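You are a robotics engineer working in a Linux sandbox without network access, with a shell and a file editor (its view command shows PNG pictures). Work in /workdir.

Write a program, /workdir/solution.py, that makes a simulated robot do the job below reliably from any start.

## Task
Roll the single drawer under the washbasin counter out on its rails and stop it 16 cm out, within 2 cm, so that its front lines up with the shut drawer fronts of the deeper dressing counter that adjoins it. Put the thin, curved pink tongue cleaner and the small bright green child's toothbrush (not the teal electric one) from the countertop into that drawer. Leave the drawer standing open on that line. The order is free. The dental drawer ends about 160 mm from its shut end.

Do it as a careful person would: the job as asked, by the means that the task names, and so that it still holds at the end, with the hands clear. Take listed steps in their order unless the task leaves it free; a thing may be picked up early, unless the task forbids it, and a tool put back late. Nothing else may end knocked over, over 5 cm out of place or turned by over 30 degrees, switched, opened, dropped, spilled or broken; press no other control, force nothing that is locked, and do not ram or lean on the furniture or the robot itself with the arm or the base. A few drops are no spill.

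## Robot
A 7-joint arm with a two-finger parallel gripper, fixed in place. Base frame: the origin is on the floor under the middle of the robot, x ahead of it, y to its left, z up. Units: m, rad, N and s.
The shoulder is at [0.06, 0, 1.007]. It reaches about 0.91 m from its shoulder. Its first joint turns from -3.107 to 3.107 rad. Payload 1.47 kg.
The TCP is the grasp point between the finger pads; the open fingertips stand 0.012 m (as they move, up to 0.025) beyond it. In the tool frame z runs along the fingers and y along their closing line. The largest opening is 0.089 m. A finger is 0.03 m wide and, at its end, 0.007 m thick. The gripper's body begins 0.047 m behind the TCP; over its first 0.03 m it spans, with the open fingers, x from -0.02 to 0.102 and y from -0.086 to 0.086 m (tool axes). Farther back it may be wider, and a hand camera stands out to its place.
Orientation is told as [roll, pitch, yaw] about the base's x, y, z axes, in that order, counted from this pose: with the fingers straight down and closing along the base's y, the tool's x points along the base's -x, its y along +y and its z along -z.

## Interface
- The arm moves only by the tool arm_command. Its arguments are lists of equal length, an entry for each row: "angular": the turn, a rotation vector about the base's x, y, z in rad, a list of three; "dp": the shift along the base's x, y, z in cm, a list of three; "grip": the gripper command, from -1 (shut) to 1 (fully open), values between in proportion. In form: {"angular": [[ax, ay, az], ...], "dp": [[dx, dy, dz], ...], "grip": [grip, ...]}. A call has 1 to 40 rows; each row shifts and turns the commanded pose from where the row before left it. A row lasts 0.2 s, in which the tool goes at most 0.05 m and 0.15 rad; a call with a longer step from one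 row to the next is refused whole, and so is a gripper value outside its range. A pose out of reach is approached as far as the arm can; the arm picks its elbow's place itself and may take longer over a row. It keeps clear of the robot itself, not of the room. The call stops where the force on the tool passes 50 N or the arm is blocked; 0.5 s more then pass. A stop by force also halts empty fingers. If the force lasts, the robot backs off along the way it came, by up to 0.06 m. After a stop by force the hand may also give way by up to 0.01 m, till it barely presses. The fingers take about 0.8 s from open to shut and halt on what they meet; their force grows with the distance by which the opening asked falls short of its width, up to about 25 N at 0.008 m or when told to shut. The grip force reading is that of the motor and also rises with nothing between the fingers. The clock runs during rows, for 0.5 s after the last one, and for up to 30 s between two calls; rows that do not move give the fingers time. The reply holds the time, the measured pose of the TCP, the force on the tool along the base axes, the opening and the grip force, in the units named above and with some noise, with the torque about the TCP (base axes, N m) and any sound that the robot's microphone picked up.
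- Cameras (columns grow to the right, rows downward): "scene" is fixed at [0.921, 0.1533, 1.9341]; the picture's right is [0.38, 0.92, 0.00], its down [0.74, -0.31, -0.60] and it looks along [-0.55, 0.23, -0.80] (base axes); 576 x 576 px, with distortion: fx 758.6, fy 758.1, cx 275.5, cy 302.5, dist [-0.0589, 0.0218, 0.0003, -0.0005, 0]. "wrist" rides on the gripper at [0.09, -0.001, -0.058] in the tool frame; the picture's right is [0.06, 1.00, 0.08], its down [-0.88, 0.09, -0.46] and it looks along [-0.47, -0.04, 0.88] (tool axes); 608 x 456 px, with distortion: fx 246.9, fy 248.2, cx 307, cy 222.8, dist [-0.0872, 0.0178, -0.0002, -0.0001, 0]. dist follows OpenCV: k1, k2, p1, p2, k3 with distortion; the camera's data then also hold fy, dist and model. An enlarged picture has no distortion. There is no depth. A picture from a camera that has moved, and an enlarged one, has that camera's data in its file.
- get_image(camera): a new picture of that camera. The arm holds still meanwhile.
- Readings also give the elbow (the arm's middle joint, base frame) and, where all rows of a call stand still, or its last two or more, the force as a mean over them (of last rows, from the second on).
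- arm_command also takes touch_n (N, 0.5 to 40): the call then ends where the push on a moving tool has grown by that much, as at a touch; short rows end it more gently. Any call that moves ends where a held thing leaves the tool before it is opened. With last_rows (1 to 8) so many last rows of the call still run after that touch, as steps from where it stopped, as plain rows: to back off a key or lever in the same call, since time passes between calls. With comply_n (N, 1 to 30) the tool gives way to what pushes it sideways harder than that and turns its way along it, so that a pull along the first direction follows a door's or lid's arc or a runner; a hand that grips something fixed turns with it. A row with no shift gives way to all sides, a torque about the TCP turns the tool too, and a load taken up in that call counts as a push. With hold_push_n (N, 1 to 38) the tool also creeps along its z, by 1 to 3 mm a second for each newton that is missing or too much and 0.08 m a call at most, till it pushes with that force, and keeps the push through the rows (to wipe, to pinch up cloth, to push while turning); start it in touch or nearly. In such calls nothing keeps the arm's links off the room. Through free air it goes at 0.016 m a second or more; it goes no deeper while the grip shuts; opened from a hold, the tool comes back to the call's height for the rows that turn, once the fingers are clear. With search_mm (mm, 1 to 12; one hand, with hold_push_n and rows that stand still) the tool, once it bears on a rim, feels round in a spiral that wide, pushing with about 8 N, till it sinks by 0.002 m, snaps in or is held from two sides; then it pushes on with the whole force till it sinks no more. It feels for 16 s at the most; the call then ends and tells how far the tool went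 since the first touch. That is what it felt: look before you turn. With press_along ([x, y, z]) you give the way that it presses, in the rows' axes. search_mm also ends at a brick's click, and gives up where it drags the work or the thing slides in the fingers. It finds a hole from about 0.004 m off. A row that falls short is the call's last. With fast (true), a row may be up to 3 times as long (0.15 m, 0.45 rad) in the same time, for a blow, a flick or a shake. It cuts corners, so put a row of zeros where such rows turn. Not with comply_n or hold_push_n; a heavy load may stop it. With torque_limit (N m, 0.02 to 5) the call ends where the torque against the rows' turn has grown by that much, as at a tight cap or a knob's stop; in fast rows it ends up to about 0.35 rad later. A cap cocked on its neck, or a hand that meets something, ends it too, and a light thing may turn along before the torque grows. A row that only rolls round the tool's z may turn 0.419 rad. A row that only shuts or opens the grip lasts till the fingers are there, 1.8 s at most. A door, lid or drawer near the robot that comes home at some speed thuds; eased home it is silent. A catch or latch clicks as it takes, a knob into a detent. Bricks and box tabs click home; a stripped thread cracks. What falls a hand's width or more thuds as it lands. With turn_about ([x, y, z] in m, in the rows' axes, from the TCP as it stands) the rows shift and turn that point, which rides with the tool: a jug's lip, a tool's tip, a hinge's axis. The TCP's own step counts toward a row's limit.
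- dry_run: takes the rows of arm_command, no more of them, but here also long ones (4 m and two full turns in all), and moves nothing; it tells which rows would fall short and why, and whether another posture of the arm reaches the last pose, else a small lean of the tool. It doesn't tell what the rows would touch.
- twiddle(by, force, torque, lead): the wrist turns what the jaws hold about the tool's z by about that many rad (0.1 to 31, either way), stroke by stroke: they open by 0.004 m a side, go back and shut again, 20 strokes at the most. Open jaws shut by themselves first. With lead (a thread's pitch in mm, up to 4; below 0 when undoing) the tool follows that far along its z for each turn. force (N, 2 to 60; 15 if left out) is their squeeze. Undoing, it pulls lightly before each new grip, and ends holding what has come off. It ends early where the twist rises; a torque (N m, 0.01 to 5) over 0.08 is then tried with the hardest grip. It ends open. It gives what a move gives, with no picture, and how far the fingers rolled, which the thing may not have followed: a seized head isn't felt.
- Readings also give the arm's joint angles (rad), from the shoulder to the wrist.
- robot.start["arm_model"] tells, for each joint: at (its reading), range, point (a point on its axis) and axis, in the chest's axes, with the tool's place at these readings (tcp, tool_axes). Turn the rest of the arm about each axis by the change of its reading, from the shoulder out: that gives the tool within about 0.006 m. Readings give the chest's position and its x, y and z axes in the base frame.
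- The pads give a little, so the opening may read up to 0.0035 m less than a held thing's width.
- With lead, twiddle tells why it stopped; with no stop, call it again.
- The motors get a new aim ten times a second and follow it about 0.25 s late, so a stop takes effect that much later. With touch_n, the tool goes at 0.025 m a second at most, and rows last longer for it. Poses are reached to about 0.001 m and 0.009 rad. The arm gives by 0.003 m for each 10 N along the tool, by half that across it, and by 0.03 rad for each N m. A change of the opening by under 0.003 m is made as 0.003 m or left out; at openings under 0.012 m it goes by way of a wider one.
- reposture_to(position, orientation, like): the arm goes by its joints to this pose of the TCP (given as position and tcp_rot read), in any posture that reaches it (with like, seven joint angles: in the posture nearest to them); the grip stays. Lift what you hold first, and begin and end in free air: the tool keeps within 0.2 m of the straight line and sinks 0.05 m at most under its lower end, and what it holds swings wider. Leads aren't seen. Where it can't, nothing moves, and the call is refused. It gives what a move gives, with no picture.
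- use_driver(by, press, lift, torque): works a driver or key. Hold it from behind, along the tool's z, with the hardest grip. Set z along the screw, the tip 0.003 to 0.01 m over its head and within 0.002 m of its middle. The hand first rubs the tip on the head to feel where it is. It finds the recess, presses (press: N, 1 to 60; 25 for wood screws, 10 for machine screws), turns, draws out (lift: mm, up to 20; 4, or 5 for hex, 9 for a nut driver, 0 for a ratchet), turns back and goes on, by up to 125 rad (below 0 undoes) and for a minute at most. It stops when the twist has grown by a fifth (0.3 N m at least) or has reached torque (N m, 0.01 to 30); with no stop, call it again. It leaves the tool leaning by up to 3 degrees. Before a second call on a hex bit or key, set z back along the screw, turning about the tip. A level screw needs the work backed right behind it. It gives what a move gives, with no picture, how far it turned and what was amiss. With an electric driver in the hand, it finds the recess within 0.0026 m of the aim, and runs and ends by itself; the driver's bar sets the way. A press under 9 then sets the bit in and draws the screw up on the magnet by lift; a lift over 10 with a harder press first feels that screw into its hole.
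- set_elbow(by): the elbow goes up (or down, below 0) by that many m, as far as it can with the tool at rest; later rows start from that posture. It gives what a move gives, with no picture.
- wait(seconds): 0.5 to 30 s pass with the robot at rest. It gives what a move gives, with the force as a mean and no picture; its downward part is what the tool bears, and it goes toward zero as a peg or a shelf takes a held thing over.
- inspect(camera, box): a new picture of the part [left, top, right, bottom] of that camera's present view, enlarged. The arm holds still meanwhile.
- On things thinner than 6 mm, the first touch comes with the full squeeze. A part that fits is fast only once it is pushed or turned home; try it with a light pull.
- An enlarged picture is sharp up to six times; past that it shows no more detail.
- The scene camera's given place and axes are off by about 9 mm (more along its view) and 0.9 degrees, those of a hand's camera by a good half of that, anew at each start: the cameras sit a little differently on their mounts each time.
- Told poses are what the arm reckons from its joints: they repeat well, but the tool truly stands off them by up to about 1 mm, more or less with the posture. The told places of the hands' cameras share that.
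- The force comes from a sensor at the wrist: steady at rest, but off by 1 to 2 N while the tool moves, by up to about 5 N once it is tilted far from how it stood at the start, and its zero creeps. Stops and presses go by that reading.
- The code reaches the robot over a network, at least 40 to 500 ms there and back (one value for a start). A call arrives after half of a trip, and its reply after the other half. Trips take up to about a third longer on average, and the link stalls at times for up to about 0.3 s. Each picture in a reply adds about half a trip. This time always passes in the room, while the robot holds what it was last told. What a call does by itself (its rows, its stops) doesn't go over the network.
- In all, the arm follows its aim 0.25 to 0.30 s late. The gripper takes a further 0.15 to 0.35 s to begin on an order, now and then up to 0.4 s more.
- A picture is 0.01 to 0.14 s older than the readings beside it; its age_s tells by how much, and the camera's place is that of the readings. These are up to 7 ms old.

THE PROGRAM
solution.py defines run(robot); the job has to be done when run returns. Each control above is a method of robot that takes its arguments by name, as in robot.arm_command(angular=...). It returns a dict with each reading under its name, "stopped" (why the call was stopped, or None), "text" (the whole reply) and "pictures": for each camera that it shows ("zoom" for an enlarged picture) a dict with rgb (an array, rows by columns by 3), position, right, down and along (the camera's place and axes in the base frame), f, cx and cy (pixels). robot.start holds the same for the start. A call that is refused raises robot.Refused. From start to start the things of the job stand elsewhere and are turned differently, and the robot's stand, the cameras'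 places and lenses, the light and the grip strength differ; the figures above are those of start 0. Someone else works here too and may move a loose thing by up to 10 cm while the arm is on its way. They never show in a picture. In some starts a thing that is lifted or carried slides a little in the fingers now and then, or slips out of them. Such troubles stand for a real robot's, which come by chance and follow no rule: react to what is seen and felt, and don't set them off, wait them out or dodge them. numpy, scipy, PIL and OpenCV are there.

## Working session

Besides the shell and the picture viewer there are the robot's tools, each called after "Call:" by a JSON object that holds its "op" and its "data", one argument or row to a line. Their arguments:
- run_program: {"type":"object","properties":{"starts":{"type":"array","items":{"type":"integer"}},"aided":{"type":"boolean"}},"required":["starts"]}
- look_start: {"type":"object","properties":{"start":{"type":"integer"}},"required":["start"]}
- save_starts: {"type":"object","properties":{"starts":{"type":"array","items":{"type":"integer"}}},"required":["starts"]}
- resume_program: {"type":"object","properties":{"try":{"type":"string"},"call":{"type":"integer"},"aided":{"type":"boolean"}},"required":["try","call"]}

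Start 0 reads:
time: 0.0
position: [-0.042, 0.4976, 1.058]
tcp_rot: [-0.002, 0.0, 0.0]
ft_force: [0.0, 0.0, 0.0]
ft_torque: [0.0, 0.0, 0.0]
grip_width: 0.089
gripper_force: 0.1
joint angles: [1.756, 0.101, 0.019, 1.66, -0.002, 1.384, -1.368]
elbow: [0.0438, 0.08, 1.2931]
chest position: [-0.0001, -0.0001, 1.0071]
chest axes: [[1.0, 0.0004, 0.0], [-0.0004, 1.0, 0.0], [0.0, 0.0, 1.0]]
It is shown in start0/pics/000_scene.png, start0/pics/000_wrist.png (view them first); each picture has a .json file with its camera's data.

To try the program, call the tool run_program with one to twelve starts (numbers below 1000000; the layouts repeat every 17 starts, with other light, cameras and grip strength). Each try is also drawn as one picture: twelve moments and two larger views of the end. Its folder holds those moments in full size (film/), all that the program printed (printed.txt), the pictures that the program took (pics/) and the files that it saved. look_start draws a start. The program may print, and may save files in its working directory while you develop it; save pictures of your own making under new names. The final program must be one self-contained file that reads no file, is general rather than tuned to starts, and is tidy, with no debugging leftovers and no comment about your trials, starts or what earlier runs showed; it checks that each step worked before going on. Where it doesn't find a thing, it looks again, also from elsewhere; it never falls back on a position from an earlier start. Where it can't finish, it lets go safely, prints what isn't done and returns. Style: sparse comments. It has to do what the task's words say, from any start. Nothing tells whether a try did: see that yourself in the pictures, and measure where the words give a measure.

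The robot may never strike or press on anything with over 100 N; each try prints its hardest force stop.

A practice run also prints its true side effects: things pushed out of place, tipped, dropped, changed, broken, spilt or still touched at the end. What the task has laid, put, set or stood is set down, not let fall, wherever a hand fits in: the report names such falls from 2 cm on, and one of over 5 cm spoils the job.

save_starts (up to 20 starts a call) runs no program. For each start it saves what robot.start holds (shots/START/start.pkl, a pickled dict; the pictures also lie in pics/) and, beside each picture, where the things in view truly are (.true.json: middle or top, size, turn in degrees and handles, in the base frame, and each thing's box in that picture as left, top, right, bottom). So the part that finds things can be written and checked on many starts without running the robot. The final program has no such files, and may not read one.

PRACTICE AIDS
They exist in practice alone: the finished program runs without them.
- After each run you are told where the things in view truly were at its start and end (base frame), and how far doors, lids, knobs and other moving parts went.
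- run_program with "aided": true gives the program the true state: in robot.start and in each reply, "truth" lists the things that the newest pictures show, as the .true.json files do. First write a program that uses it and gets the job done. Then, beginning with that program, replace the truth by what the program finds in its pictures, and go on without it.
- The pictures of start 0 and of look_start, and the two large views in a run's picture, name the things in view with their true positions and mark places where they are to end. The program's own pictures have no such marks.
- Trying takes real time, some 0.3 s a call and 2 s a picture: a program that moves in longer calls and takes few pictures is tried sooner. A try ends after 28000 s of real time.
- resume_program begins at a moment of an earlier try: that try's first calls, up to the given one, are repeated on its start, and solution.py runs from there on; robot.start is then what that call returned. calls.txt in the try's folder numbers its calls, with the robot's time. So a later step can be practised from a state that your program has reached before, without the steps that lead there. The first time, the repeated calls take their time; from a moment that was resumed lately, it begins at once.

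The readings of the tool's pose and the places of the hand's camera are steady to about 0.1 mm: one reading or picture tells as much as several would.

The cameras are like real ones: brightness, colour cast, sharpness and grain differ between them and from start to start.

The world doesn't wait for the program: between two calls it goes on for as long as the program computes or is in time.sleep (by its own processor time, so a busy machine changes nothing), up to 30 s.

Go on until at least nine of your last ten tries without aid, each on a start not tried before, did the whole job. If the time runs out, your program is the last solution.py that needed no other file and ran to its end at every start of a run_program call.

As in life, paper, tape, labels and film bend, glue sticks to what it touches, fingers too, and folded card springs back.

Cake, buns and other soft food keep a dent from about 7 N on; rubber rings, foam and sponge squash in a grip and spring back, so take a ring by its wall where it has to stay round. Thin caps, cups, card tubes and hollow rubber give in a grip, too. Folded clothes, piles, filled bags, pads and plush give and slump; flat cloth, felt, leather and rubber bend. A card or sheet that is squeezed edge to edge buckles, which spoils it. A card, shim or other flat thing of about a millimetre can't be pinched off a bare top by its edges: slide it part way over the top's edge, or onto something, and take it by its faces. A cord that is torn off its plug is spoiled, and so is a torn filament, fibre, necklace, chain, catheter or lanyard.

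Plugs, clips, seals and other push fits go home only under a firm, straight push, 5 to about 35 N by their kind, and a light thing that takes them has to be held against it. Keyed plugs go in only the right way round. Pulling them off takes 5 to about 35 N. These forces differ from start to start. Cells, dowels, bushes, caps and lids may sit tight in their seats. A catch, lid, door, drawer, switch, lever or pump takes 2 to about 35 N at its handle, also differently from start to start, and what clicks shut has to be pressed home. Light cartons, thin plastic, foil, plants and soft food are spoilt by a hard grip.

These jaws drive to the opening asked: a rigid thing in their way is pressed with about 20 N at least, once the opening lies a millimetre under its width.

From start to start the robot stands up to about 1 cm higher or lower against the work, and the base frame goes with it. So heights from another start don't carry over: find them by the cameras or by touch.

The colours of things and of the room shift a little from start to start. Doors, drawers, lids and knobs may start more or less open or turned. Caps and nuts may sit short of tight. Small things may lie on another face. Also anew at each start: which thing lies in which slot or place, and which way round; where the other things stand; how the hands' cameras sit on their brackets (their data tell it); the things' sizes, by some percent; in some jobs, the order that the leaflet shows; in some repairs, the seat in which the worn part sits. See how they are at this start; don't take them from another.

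```bash
cd /workdir && ls -laR . | head -50 && cat start0/pics/*.json; nproc; free -g; python3 -c "import cv2, scipy, numpy; print(cv2.__version__, scipy.__version__, numpy.__version__)"; pip list 2>/dev/null
```

```text
.:
total 16
drwxr-xr-x  4 agent agent 4096 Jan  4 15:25 .
drwxr-xr-x 22 root  root  4096 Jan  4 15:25 ..
drwxr-xr-x  2 agent agent 4096 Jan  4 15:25 pics
drwxr-xr-x  3 agent agent 4096 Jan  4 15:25 start0

./pics:
total 8
drwxr-xr-x 2 agent agent 4096 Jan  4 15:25 .
drwxr-xr-x 4 agent agent 4096 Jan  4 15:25 ..

./start0:
total 12
drwxr-xr-x 3 agent agent 4096 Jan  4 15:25 .
drwxr-xr-x 4 agent agent 4096 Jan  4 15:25 ..
drwxr-xr-x 2 agent agent 4096 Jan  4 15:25 pics

./start0/pics:
total 748
drwxr-xr-x 2 agent agent   4096 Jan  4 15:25 .
drwxr-xr-x 3 agent agent   4096 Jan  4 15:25 ..
-rw-r--r-- 1 agent agent    274 Jan  1  1970 000_scene.json
-rw-r--r-- 1 agent agent 407254 Jan  1  1970 000_scene.png
-rw-r--r-- 1 agent agent    280 Jan  1  1970 000_wrist.json
-rw-r--r-- 1 agent agent 338084 Jan  1  1970 000_wrist.png
{"position": [0.921, 0.1533, 1.9341], "right": [0.3827, 0.9239, 0.0], "down": [0.7408, -0.3069, -0.5975], "along": [-0.5521, 0.2287, -0.8018], "f": 758.6, "cx": 275.5, "cy": 302.5, "fy": 758.1, "dist": [-0.0589, 0.0218, 0.0003, -0.0005, 0], "model": "radial", "age_s": 0.02}{"position": [-0.1325, 0.4973, 1.1169], "right": [-0.0571, 0.9951, -0.081], "down": [0.8825, 0.0882, 0.4618], "along": [0.4668, -0.0451, -0.8833], "f": 246.9, "cx": 307.0, "cy": 222.8, "fy": 248.2, "dist": [-0.0872, 0.0178, -0.0002, -0.0001, 0], "model": "radial", "age_s": 0.029}2
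               total        used        free      shared  buff/cache   available
Mem:               3           0           3           0           0           3
Swap:              0           0           0
4.12.0 1.16.1 2.3.5
```

View /workdir/start0/pics/000_scene.png

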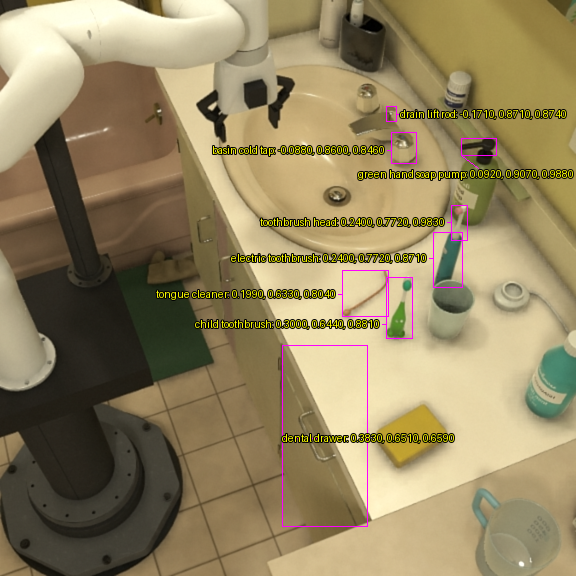

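View /workdir/start0/pics/000_wrist.png

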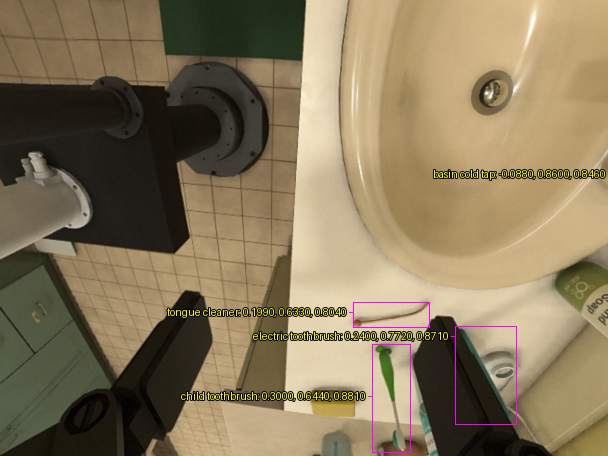

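Call:
{"op": "save_starts", "data": {
  "starts": [0,1,2,3,4,5,6,7,8,9,10,11,12,13,14,15,16,17,18,19]
}}

```text
shots/0: start.pkl, pics/000_scene.true.json, pics/000_wrist.true.json
shots/1: start.pkl, pics/000_scene.true.json, pics/000_wrist.true.json
shots/2: start.pkl, pics/000_scene.true.json, pics/000_wrist.true.json
shots/3: start.pkl, pics/000_scene.true.json, pics/000_wrist.true.json
shots/4: start.pkl, pics/000_scene.true.json, pics/000_wrist.true.json
shots/5: start.pkl, pics/000_scene.true.json, pics/000_wrist.true.json
shots/6: start.pkl, pics/000_scene.true.json, pics/000_wrist.true.json
shots/7: start.pkl, pics/000_scene.true.json, pics/000_wrist.true.json
shots/8: start.pkl, pics/000_scene.true.json, pics/000_wrist.true.json
shots/9: start.pkl, pics/000_scene.true.json, pics/000_wrist.true.json
shots/10: start.pkl, pics/000_scene.true.json, pics/000_wrist.true.json
shots/11: start.pkl, pics/000_scene.true.json, pics/000_wrist.true.json
shots/12: start.pkl, pics/000_scene.true.json, pics/000_wrist.true.json
shots/13: start.pkl, pics/000_scene.true.json, pics/000_wrist.true.json
shots/14: start.pkl, pics/000_scene.true.json, pics/000_wrist.true.json
shots/15: start.pkl, pics/000_scene.true.json, pics/000_wrist.true.json
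shots/16: start.pkl, pics/000_scene.true.json, pics/000_wrist.true.json
shots/17: start.pkl, pics/000_scene.true.json, pics/000_wrist.true.json
shots/18: start.pkl, pics/000_scene.true.json, pics/000_wrist.true.json
shots/19: start.pkl, pics/000_scene.true.json, pics/000_wrist.true.json
```

Call:
{"op": "look_start", "data": {
  "start": 1
}}

```text
time: 0.0
position: [0.3845, 0.2594, 1.1708]
tcp_rot: [0.002, -0.003, 0.004]
ft_force: [0.0, 0.0, 0.0]
ft_torque: [0.0, 0.0, 0.0]
grip_width: 0.0887
gripper_force: 0.1
joint angles: [0.67, -0.157, 0.005, 1.625, 0.0, 1.67, -2.47]
elbow: [0.0639, 0.0039, 1.3051]
chest position: [0.0, -0.0001, 1.0069]
chest axes: [[1.0, -0.0001, 0.0], [0.0001, 1.0, 0.0], [0.0, 0.0, 1.0]]
pictures: runs/002_start1/pics/000_scene.png, runs/002_start1/pics/000_wrist.png
```

```bash
cd /workdir && ls shots/0 shots/0/pics && cat shots/0/pics/000_scene.true.json && echo && cat shots/0/pics/000_wrist.true.json && python3 -c "
import pickle
s=pickle.load(open('shots/0/start.pkl','rb'))
for k,v in s.items():
    if k=='pictures':
        for c,p in v.items(): print(c,{a:(b.shape if a=='rgb' else b) for a,b in p.items()})
    else: print(k,repr(v))
"
```

```text
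shots/0:
pics
start.pkl

shots/0/pics:
000_scene.json
000_scene.png
000_scene.true.json
000_wrist.json
000_wrist.png
000_wrist.true.json
{"time_s": 0.0, "things": [{"name": "dental drawer", "centre": [0.383, 0.651, 0.659], "handles": [[0.379, 0.443, 0.681]], "moves": "slides", "axis": [-0.02, -1.0, 0.0], "now": 0.0, "shut_open": [0.0, 0.374], "box": [282, 345, 367, 526]}, {"name": "tongue cleaner", "centre": [0.199, 0.633, 0.804], "size": [0.014, 0.068, 0.12], "yaw": -148.0, "tilt": 96, "foot_top_z": [0.785, 0.824], "box": [342, 270, 388, 316]}, {"name": "child toothbrush", "centre": [0.3, 0.644, 0.881], "size": [0.034, 0.021, 0.166], "yaw": 64.0, "tilt": 0, "foot_top_z": [0.798, 0.964], "box": [386, 277, 412, 338]}, {"name": "toothbrush head", "centre": [0.24, 0.772, 0.983], "size": [0.014, 0.014, 0.076], "yaw": -1.0, "tilt": 0, "foot_top_z": [0.945, 1.021], "box": [451, 205, 467, 240]}, {"name": "basin cold tap", "centre": [-0.088, 0.86, 0.846], "handles": [[-0.088, 0.859, 0.855]], "moves": "turns", "axis": [0.0, 0.16, -0.99], "pivot": [-0.088, 0.864, 0.825], "now": 0.0, "shut_open": [0.0, 120.0], "box": [391, 132, 416, 163]}, {"name": "electric toothbrush", "centre": [0.24, 0.772, 0.871], "size": [0.029, 0.029, 0.146], "yaw": -1.0, "tilt": 0, "foot_top_z": [0.798, 0.944], "box": [433, 232, 462, 287]}, {"name": "drain lift rod", "centre": [-0.171, 0.871, 0.874], "handles": [[-0.171, 0.871, 0.878]], "moves": "slides", "axis": [0.0, 0.0, 1.0], "now": -0.0, "shut_open": [0.0, 0.022], "box": [386, 106, 396, 121]}, {"name": "green hand soap pump", "centre": [0.092, 0.907, 0.988], "handles": [[0.094, 0.919, 0.993]], "moves": "slides", "axis": [0.0, 0.0, -1.0], "now": -0.0, "shut_open": [0.0, 0.013], "box": [461, 138, 496, 155]}]}
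{"time_s": 0.0, "things": [{"name": "dental drawer", "centre": [0.383, 0.651, 0.659], "handles": [[0.379, 0.443, 0.681]], "moves": "slides", "axis": [-0.02, -1.0, 0.0], "now": 0.0, "shut_open": [0.0, 0.374]}, {"name": "tongue cleaner", "centre": [0.199, 0.633, 0.804], "size": [0.014, 0.068, 0.12], "yaw": -148.0, "tilt": 96, "foot_top_z": [0.785, 0.824], "box": [353, 302, 429, 327]}, {"name": "child toothbrush", "centre": [0.3, 0.644, 0.881], "size": [0.034, 0.021, 0.166], "yaw": 64.0, "tilt": 0, "foot_top_z": [0.798, 0.964], "box": [372, 344, 410, 452]}, {"name": "toothbrush head", "centre": [0.24, 0.772, 0.983], "size": [0.014, 0.014, 0.076], "yaw": -1.0, "tilt": 0, "foot_top_z": [0.945, 1.021]}, {"name": "basin cold tap", "centre": [-0.088, 0.86, 0.846], "handles": [[-0.088, 0.859, 0.855]], "moves": "turns", "axis": [0.0, 0.16, -0.99], "pivot": [-0.088, 0.864, 0.825], "now": 0.0, "shut_open": [0.0, 120.0], "box": [611, 158, 621, 186]}, {"name": "electric toothbrush", "centre": [0.24, 0.772, 0.871], "size": [0.029, 0.029, 0.146], "yaw": -1.0, "tilt": 0, "foot_top_z": [0.798, 0.944], "box": [455, 326, 516, 424]}, {"name": "drain lift rod", "centre": [-0.171, 0.871, 0.874], "handles": [[-0.171, 0.871, 0.878]], "moves": "slides", "axis": [0.0, 0.0, 1.0], "now": -0.0, "shut_open": [0.0, 0.022]}, {"name": "green hand soap pump", "centre": [0.092, 0.907, 0.988], "handles": [[0.094, 0.919, 0.993]], "moves": "slides", "axis": [0.0, 0.0, -1.0], "now": -0.0, "shut_open": [0.0, 0.013]}]}stopped None
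text 'time: 0.0\nposition: [-0.042, 0.4976, 1.058]\ntcp_rot: [-0.002, 0.0, 0.0]\nft_force: [0.0, 0.0, 0.0]\nft_torque: [0.0, 0.0, 0.0]\ngrip_width: 0.089\ngripper_force: 0.1\njoint angles: [1.756, 0.101, 0.019, 1.66, -0.002, 1.384, -1.368]\nelbow: [0.0438, 0.08, 1.2931]\nchest position: [-0.0001, -0.0001, 1.0071]\nchest axes: [[1.0, 0.0004, 0.0], [-0.0004, 1.0, 0.0], [0.0, 0.0, 1.0]]'
time 0.0
position [-0.042, 0.4976, 1.058]
tcp_rot [-0.002, 0.0, 0.0]
ft_force [0.0, 0.0, 0.0]
ft_torque [0.0, 0.0, 0.0]
grip_width 0.089
gripper_force 0.1
joint angles [1.756, 0.101, 0.019, 1.66, -0.002, 1.384, -1.368]
elbow [0.0438, 0.08, 1.2931]
chest position [-0.0001, -0.0001, 1.0071]
chest axes [[1.0, 0.0004, 0.0], [-0.0004, 1.0, 0.0], [0.0, 0.0, 1.0]]
scene {'position': array([0.921 , 0.1533, 1.9341]), 'right': array([0.3827, 0.9239, 0.    ]), 'down': array([ 0.7408, -0.3069, -0.5975]), 'along': array([-0.5521,  0.2287, -0.8018]), 'f': 758.6, 'cx': 275.5, 'cy': 302.5, 'fy': 758.1, 'dist': array([-0.0589,  0.0218,  0.0003, -0.0005,  0.    ]), 'model': 'radial', 'age_s': 0.02, 'rgb': (576, 576, 3)}
wrist {'position': array([-0.1325,  0.4973,  1.1169]), 'right': array([-0.0571,  0.9951, -0.081 ]), 'down': array([0.8825, 0.0882, 0.4618]), 'along': array([ 0.4668, -0.0451, -0.8833]), 'f': 246.9, 'cx': 307.0, 'cy': 222.8, 'fy': 248.2, 'dist': array([-0.0872,  0.0178, -0.0002, -0.0001,  0.    ]), 'model': 'radial', 'age_s': 0.029, 'rgb': (456, 608, 3)}
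arm_model {'at': [1.75493, 0.10036, 0.01833, 1.65946, -0.00087, 1.38405, -1.36869], 'range': [[-3.05433, 3.05433], [-2.02458, 2.05949], [-3.05433, 3.05433], [-0.05236, 3.15905], [-3.05433, 3.05433], [-1.65806, 3.10669], [-3.05433, 3.05433]], 'point': [[0.06, 0.0, 0.0], [0.06, 0.0, 0.0], [0.0546, 0.0289, 0.2915], [0.0441, 0.08, 0.2863], [-0.0264, 0.4238, 0.298], [-0.0264, 0.4238, 0.298], [-0.0418, 0.498, 0.2008]], 'axis': [[0.0, 0.0, 1.0], [-0.9831, -0.1831, 0.0], [-0.0183, 0.0985, 0.995], [-0.9796, -0.201, 0.0018], [-0.1978, 0.9621, -0.1879], [-0.9796, -0.2012, 0.0009], [-0.0004, -0.0025, -1.0]], 'slides': [False, False, False, False, False, False, False], 'tcp': [-0.0418, 0.4977, 0.051], 'tool_axes': [[-1.0, -0.0005, 0.0004], [-0.0005, 1.0, -0.0025], [-0.0004, -0.0025, -1.0]]}
```

View /workdir/runs/002_start1/pics/000_scene.png

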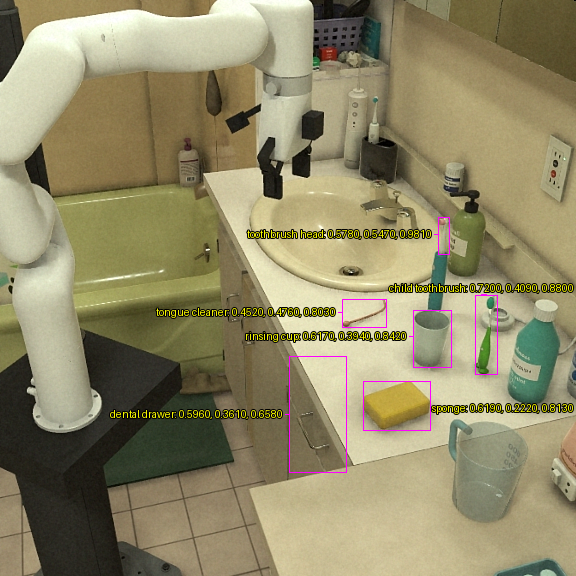

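View /workdir/runs/002_start1/pics/000_wrist.png

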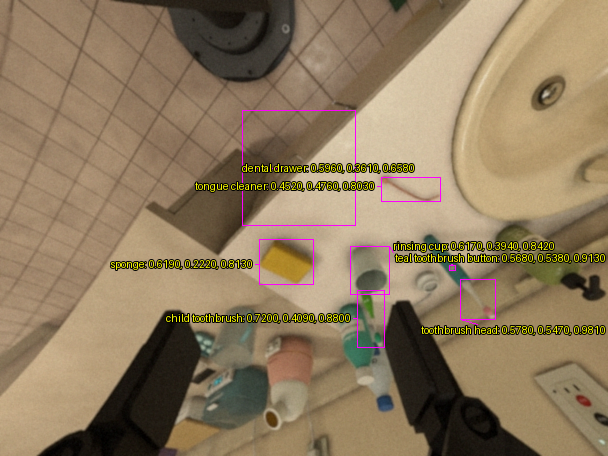

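```bash
cd /workdir && mkdir -p dev my && cat > dev/ov.py <<'E'
import pickle,json,numpy as np,cv2
for i in range(20):
    s=pickle.load(open(f'shots/{i}/start.pkl','rb'))
    T={t['name']:t for t in json.load(open(f'shots/{i}/pics/000_scene.true.json'))['things']}
    d=T['dental drawer'];ax=np.array(d['axis']);h=np.array(d['handles'][0])
    n=-ax[:2]; u=np.array([n[1],-n[0]])
    def L(p): 
        q=np.array(p)[:2]-h[:2]; return (round(q@u,3),round(q@n,3),p[2])
    print(i,'ang %.0f'%np.degrees(np.arctan2(n[1],n[0])),'h',h,'now',d['now'],d['shut_open'],'shoulder',np.round(L([0.06,0,1.007]),3),'tcp',np.round(L(s['position']),3),'cam',np.round(L(s['pictures']['scene']['position']),2), s['pictures']['scene']['f'])
    for k in T:
        if k in('tongue cleaner','child toothbrush','electric toothbrush','rinsing cup','sponge'):
            t=T[k];print('     ',k,np.round(L(t['centre']),3),t['size'],'yaw',round(t['yaw']-np.degrees(np.arctan2(u[1],u[0]))),t['tilt'],t['foot_top_z'], 'r=%.2f'%np.hypot(t['centre'][0]-.06,t['centre'][1]))
    print('     ',[k for k in T])
for c in('scene','wrist'):
  for j in range(0,18,6):
    ims=[pickle.load(open(f'shots/{i}/start.pkl','rb'))['pictures'][c]['rgb'] for i in range(j,j+6)]
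    m=np.vstack([np.hstack(ims[:3]),np.hstack(ims[3:])])
    cv2.imwrite(f'my/{c}{j}.png',m[...,::-1])
E
python3 dev/ov.py
```

```text
0 ang 89 h [0.379 0.443 0.681] now 0.0 [0.0, 0.374] shoulder [-0.31  -0.449  1.007] tcp [-0.422  0.046  1.058] cam [ 0.55 -0.28  1.93] 758.6
      tongue cleaner [-0.184  0.186  0.804] [0.014, 0.068, 0.12] yaw -147 96 [0.785, 0.824] r=0.65
      child toothbrush [-0.083  0.199  0.881] [0.034, 0.021, 0.166] yaw 65 0 [0.798, 0.964] r=0.69
      electric toothbrush [-0.146  0.326  0.871] [0.029, 0.029, 0.146] yaw 0 0 [0.798, 0.944] r=0.79
      ['dental drawer', 'tongue cleaner', 'child toothbrush', 'toothbrush head', 'basin cold tap', 'electric toothbrush', 'drain lift rod', 'green hand soap pump']
1 ang 45 h [0.448 0.215 0.679] now 0.0 [0.0, 0.374] shoulder [-0.119 -0.426  1.007] tcp [-0.076 -0.014  1.171] cam [ 1.   -0.34  1.66] 751.8
      tongue cleaner [-0.183  0.186  0.803] [0.014, 0.068, 0.12] yaw 213 96 [0.784, 0.822] r=0.62
      child toothbrush [0.053 0.329 0.88 ] [0.034, 0.021, 0.166] yaw -8 0 [0.797, 0.963] r=0.78
      rinsing cup [-0.009  0.245  0.842] [0.068, 0.065, 0.091] yaw -32 0 [0.797, 0.887] r=0.68Traceback (most recent call last):
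  File "/workdir/dev/ov.py", line 12, in <module>
    t=T[k];print('     ',k,np.round(L(t['centre']),3),t['size'],'yaw',round(t['yaw']-np.degrees(np.arctan2(u[1],u[0]))),t['tilt'],t['foot_top_z'], 'r=%.2f'%np.hypot(t['centre'][0]-.06,t['centre'][1]))
                                                      ~^^^^^^^^
KeyError: 'size'
```

```bash
cd /workdir && sed -i "s/'rinsing cup','sponge')/'rinsing cup')/" dev/ov.py && python3 dev/ov.py | grep -v "\['"
```

```text
0 ang 89 h [0.379 0.443 0.681] now 0.0 [0.0, 0.374] shoulder [-0.31  -0.449  1.007] tcp [-0.422  0.046  1.058] cam [ 0.55 -0.28  1.93] 758.6
      tongue cleaner [-0.184  0.186  0.804] [0.014, 0.068, 0.12] yaw -147 96 [0.785, 0.824] r=0.65
      child toothbrush [-0.083  0.199  0.881] [0.034, 0.021, 0.166] yaw 65 0 [0.798, 0.964] r=0.69
      electric toothbrush [-0.146  0.326  0.871] [0.029, 0.029, 0.146] yaw 0 0 [0.798, 0.944] r=0.79
1 ang 45 h [0.448 0.215 0.679] now 0.0 [0.0, 0.374] shoulder [-0.119 -0.426  1.007] tcp [-0.076 -0.014  1.171] cam [ 1.   -0.34  1.66] 751.8
      tongue cleaner [-0.183  0.186  0.803] [0.014, 0.068, 0.12] yaw 213 96 [0.784, 0.822] r=0.62
      child toothbrush [0.053 0.329 0.88 ] [0.034, 0.021, 0.166] yaw -8 0 [0.797, 0.963] r=0.78
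      rinsing cup [-0.009  0.245  0.842] [0.068, 0.065, 0.091] yaw -32 0 [0.797, 0.887] r=0.68
2 ang 40 h [ 0.57  -0.022  0.673] now 0.0 [0.0, 0.374] shoulder [-0.343 -0.374  1.007] tcp [-0.289  0.086  1.065] cam [ 0.31 -0.61  1.92] 766.2
      tongue cleaner [-0.182  0.185  0.797] [0.014, 0.068, 0.12] yaw 213 96 [0.778, 0.816] r=0.58
      child toothbrush [0.113 0.232 0.874] [0.034, 0.021, 0.166] yaw 224 0 [0.791, 0.957] r=0.76
      electric toothbrush [-0.144  0.324  0.864] [0.029, 0.029, 0.146] yaw 0 0 [0.791, 0.937] r=0.73
      rinsing cup [-0.076  0.282  0.842] [0.074, 0.071, 0.103] yaw 41 0 [0.791, 0.893] r=0.71
3 ang 86 h [0.355 0.431 0.674] now 0.0 [0.0, 0.374] shoulder [-0.265 -0.452  1.007] tcp [-0.091 -0.065  1.104] cam [ 1.17 -0.75  1.77] 736.3
      tongue cleaner [-0.173  0.178  0.797] [0.014, 0.068, 0.12] yaw -106 94 [0.785, 0.809] r=0.63
      child toothbrush [0.116 0.292 0.875] [0.034, 0.021, 0.166] yaw -136 0 [0.792, 0.958] r=0.83
      rinsing cup [-0.054  0.239  0.842] [0.071, 0.068, 0.1] yaw 21 0 [0.792, 0.892] r=0.72
4 ang 92 h [0.333 0.503 0.687] now 0.0 [0.0, 0.374] shoulder [-0.293 -0.492  1.007] tcp [ 0.072 -0.258  1.11 ] cam [ 0.64 -0.36  1.45] 616.5
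      tongue cleaner [-0.183  0.187  0.81 ] [0.014, 0.068, 0.12] yaw -147 96 [0.791, 0.829] r=0.69
      child toothbrush [-0.047  0.12   0.887] [0.034, 0.021, 0.166] yaw -80 0 [0.804, 0.97] r=0.66
5 ang -87 h [ 0.021 -0.447  0.687] now 0.0 [0.0, 0.374] shoulder [-0.061 -0.445  1.007] tcp [-0.118  0.072  1.078] cam [-0.68 -0.22  1.55] 713.7
      tongue cleaner [-0.184  0.186  0.811] [0.014, 0.068, 0.12] yaw 213 96 [0.791, 0.83] r=0.64
      child toothbrush [-0.033  0.357  0.887] [0.034, 0.021, 0.166] yaw 91 0 [0.804, 0.97] r=0.80
      rinsing cup [-0.065  0.266  0.852] [0.072, 0.068, 0.094] yaw 337 0 [0.804, 0.899] r=0.71
      electric toothbrush [-0.146  0.326  0.877] [0.029, 0.029, 0.146] yaw 0 0 [0.804, 0.95] r=0.77
6 ang 39 h [0.607 0.062 0.69 ] now 0.0 [0.0, 0.374] shoulder [-0.296 -0.466  1.007] tcp [-0.073 -0.219  1.12 ] cam [ 0.79 -0.14  1.87] 743.7
      tongue cleaner [-0.184  0.186  0.814] [0.014, 0.068, 0.12] yaw 213 96 [0.795, 0.833] r=0.66
      child toothbrush [-0.047  0.05   0.891] [0.034, 0.021, 0.166] yaw -13 0 [0.808, 0.974] r=0.57
7 ang 84 h [0.431 0.391 0.681] now 0.0 [0.0, 0.374] shoulder [-0.324 -0.428  1.007] tcp [-0.023 -0.148  1.05 ] cam [-1.14 -0.25  1.52] 758.6
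      tongue cleaner [-0.182  0.186  0.805] [0.014, 0.068, 0.12] yaw -147 96 [0.786, 0.824] r=0.63
      child toothbrush [0.025 0.304 0.882] [0.034, 0.021, 0.166] yaw 140 0 [0.799, 0.965] r=0.81
      rinsing cup [-0.08   0.216  0.844] [0.071, 0.067, 0.091] yaw 49 0 [0.799, 0.889] r=0.69
8 ang 89 h [0.412 0.476 0.687] now 0.0 [0.0, 0.374] shoulder [-0.342 -0.483  1.007] tcp [-0.023 -0.108  1.053] cam [ 0.4  -0.27  1.65] 607.1
      tongue cleaner [-0.183  0.187  0.811] [0.014, 0.068, 0.12] yaw -148 96 [0.792, 0.83] r=0.69
      child toothbrush [0.003 0.12  0.888] [0.034, 0.021, 0.166] yaw -18 0 [0.805, 0.971] r=0.69
      rinsing cup [-0.085  0.248  0.854] [0.071, 0.067, 0.099] yaw 57 0 [0.805, 0.903] r=0.78
9 ang 89 h [0.362 0.484 0.692] now 0.0 [0.0, 0.374] shoulder [-0.297 -0.487  1.007] tcp [-0.298  0.029  1.066] cam [ 0.35 -0.46  1.58] 651.0
      tongue cleaner [-0.183  0.186  0.815] [0.014, 0.068, 0.12] yaw -147 96 [0.796, 0.835] r=0.68
      child toothbrush [0.041 0.037 0.892] [0.034, 0.021, 0.166] yaw 28 0 [0.809, 0.975] r=0.62
      electric toothbrush [-0.145  0.326  0.882] [0.029, 0.029, 0.146] yaw 0 0 [0.809, 0.955] r=0.83
      rinsing cup [-0.055  0.305  0.854] [0.072, 0.068, 0.09] yaw 49 0 [0.809, 0.899] r=0.83
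10 ang 89 h [0.389 0.48  0.689] now 0.0 [0.0, 0.374] shoulder [-0.324 -0.483  1.007] tcp [-0.139 -0.071  1.106] cam [ 0.45 -0.52  1.45] 643.8
      tongue cleaner [-0.184  0.186  0.813] [0.014, 0.068, 0.12] yaw -147 96 [0.794, 0.832] r=0.68
      child toothbrush [0.117 0.047 0.89 ] [0.034, 0.021, 0.166] yaw 181 0 [0.807, 0.973] r=0.69
11 ang 38 h [0.54  0.154 0.673] now 0.0 [0.0, 0.374] shoulder [-0.177 -0.47   1.007] tcp [ 0.031 -0.214  1.098] cam [ 0.55 -0.56  1.35] 551.9
      tongue cleaner [-0.183  0.186  0.797] [0.014, 0.068, 0.12] yaw 213 96 [0.778, 0.816] r=0.66
      child toothbrush [0.163 0.2   0.874] [0.034, 0.021, 0.166] yaw -62 0 [0.791, 0.957] r=0.75
12 ang 84 h [0.464 0.372 0.678] now 0.0 [0.0, 0.374] shoulder [-0.363 -0.409  1.007] tcp [-0.1   -0.086  1.172] cam [ 0.38 -0.39  1.63] 621.4
      tongue cleaner [-0.183  0.185  0.802] [0.014, 0.068, 0.12] yaw -147 96 [0.782, 0.821] r=0.62
      child toothbrush [-0.102  0.342  0.878] [0.034, 0.021, 0.166] yaw -163 0 [0.795, 0.961] r=0.80
13 ang 49 h [0.418 0.358 0.684] now 0.0 [0.0, 0.374] shoulder [-0.032 -0.505  1.007] tcp [ 0.273 -0.262  1.089] cam [-0.5  -0.33  1.64] 577.8
      tongue cleaner [-0.184  0.186  0.807] [0.014, 0.068, 0.12] yaw 213 96 [0.788, 0.827] r=0.71
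      child toothbrush [0.188 0.144 0.884] [0.034, 0.021, 0.166] yaw 78 0 [0.801, 0.967] r=0.69
14 ang 88 h [0.414 0.39  0.682] now 0.0 [0.0, 0.374] shoulder [-0.342 -0.401  1.007] tcp [-0.303 -0.021  1.048] cam [ 0.28 -1.    1.54] 736.3
      tongue cleaner [-0.183  0.187  0.805] [0.014, 0.068, 0.12] yaw -147 96 [0.786, 0.824] r=0.61
      child toothbrush [0.047 0.229 0.882] [0.034, 0.021, 0.166] yaw 18 0 [0.799, 0.965] r=0.74
      rinsing cup [-0.065  0.216  0.848] [0.076, 0.073, 0.099] yaw 42 0 [0.799, 0.898] r=0.68
      electric toothbrush [-0.145  0.326  0.872] [0.029, 0.029, 0.146] yaw 0 0 [0.799, 0.945] r=0.75
15 ang 84 h [0.438 0.44  0.676] now 0.0 [0.0, 0.374] shoulder [-0.33  -0.473  1.007] tcp [ 0.03  -0.297  1.05 ] cam [ 0.58 -0.57  1.82] 736.3
      tongue cleaner [-0.182  0.187  0.799] [0.014, 0.068, 0.12] yaw -147 96 [0.78, 0.819] r=0.68
      child toothbrush [0.001 0.178 0.876] [0.034, 0.021, 0.166] yaw -166 0 [0.793, 0.959] r=0.73
16 ang 41 h [0.201 0.489 0.673] now 0.0 [0.0, 0.374] shoulder [ 0.28  -0.425  1.007] tcp [ 0.368 -0.1    1.116] cam [-0.54 -0.28  1.64] 586.9
      tongue cleaner [-0.182  0.187  0.797] [0.014, 0.068, 0.12] yaw 212 96 [0.778, 0.816] r=0.77
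      child toothbrush [0.086 0.31  0.874] [0.034, 0.021, 0.166] yaw -91 0 [0.791, 0.957] r=0.76
17 ang 89 h [0.379 0.443 0.681] now 0.0 [0.0, 0.374] shoulder [-0.31  -0.449  1.007] tcp [ 0.085 -0.276  1.043] cam [ 0.66 -0.3   1.4 ] 586.1
      tongue cleaner [-0.184  0.186  0.804] [0.014, 0.068, 0.12] yaw -147 96 [0.785, 0.824] r=0.65
      child toothbrush [-0.083  0.199  0.881] [0.034, 0.021, 0.166] yaw 65 0 [0.798, 0.964] r=0.69
18 ang 45 h [0.448 0.215 0.679] now 0.0 [0.0, 0.374] shoulder [-0.119 -0.426  1.007] tcp [ 0.112 -0.302  1.162] cam [-0.71 -0.14  1.58] 751.1
      tongue cleaner [-0.183  0.186  0.803] [0.014, 0.068, 0.12] yaw 213 96 [0.784, 0.822] r=0.62
      child toothbrush [0.053 0.329 0.88 ] [0.034, 0.021, 0.166] yaw -8 0 [0.797, 0.963] r=0.78
19 ang 40 h [ 0.57  -0.022  0.673] now 0.0 [0.0, 0.374] shoulder [-0.343 -0.374  1.007] tcp [-0.216 -0.091  1.123] cam [ 0.78 -0.46  1.7 ] 729.0
      tongue cleaner [-0.182  0.185  0.797] [0.014, 0.068, 0.12] yaw 213 96 [0.778, 0.816] r=0.58
      child toothbrush [0.113 0.232 0.874] [0.034, 0.021, 0.166] yaw 224 0 [0.791, 0.957] r=0.76
```

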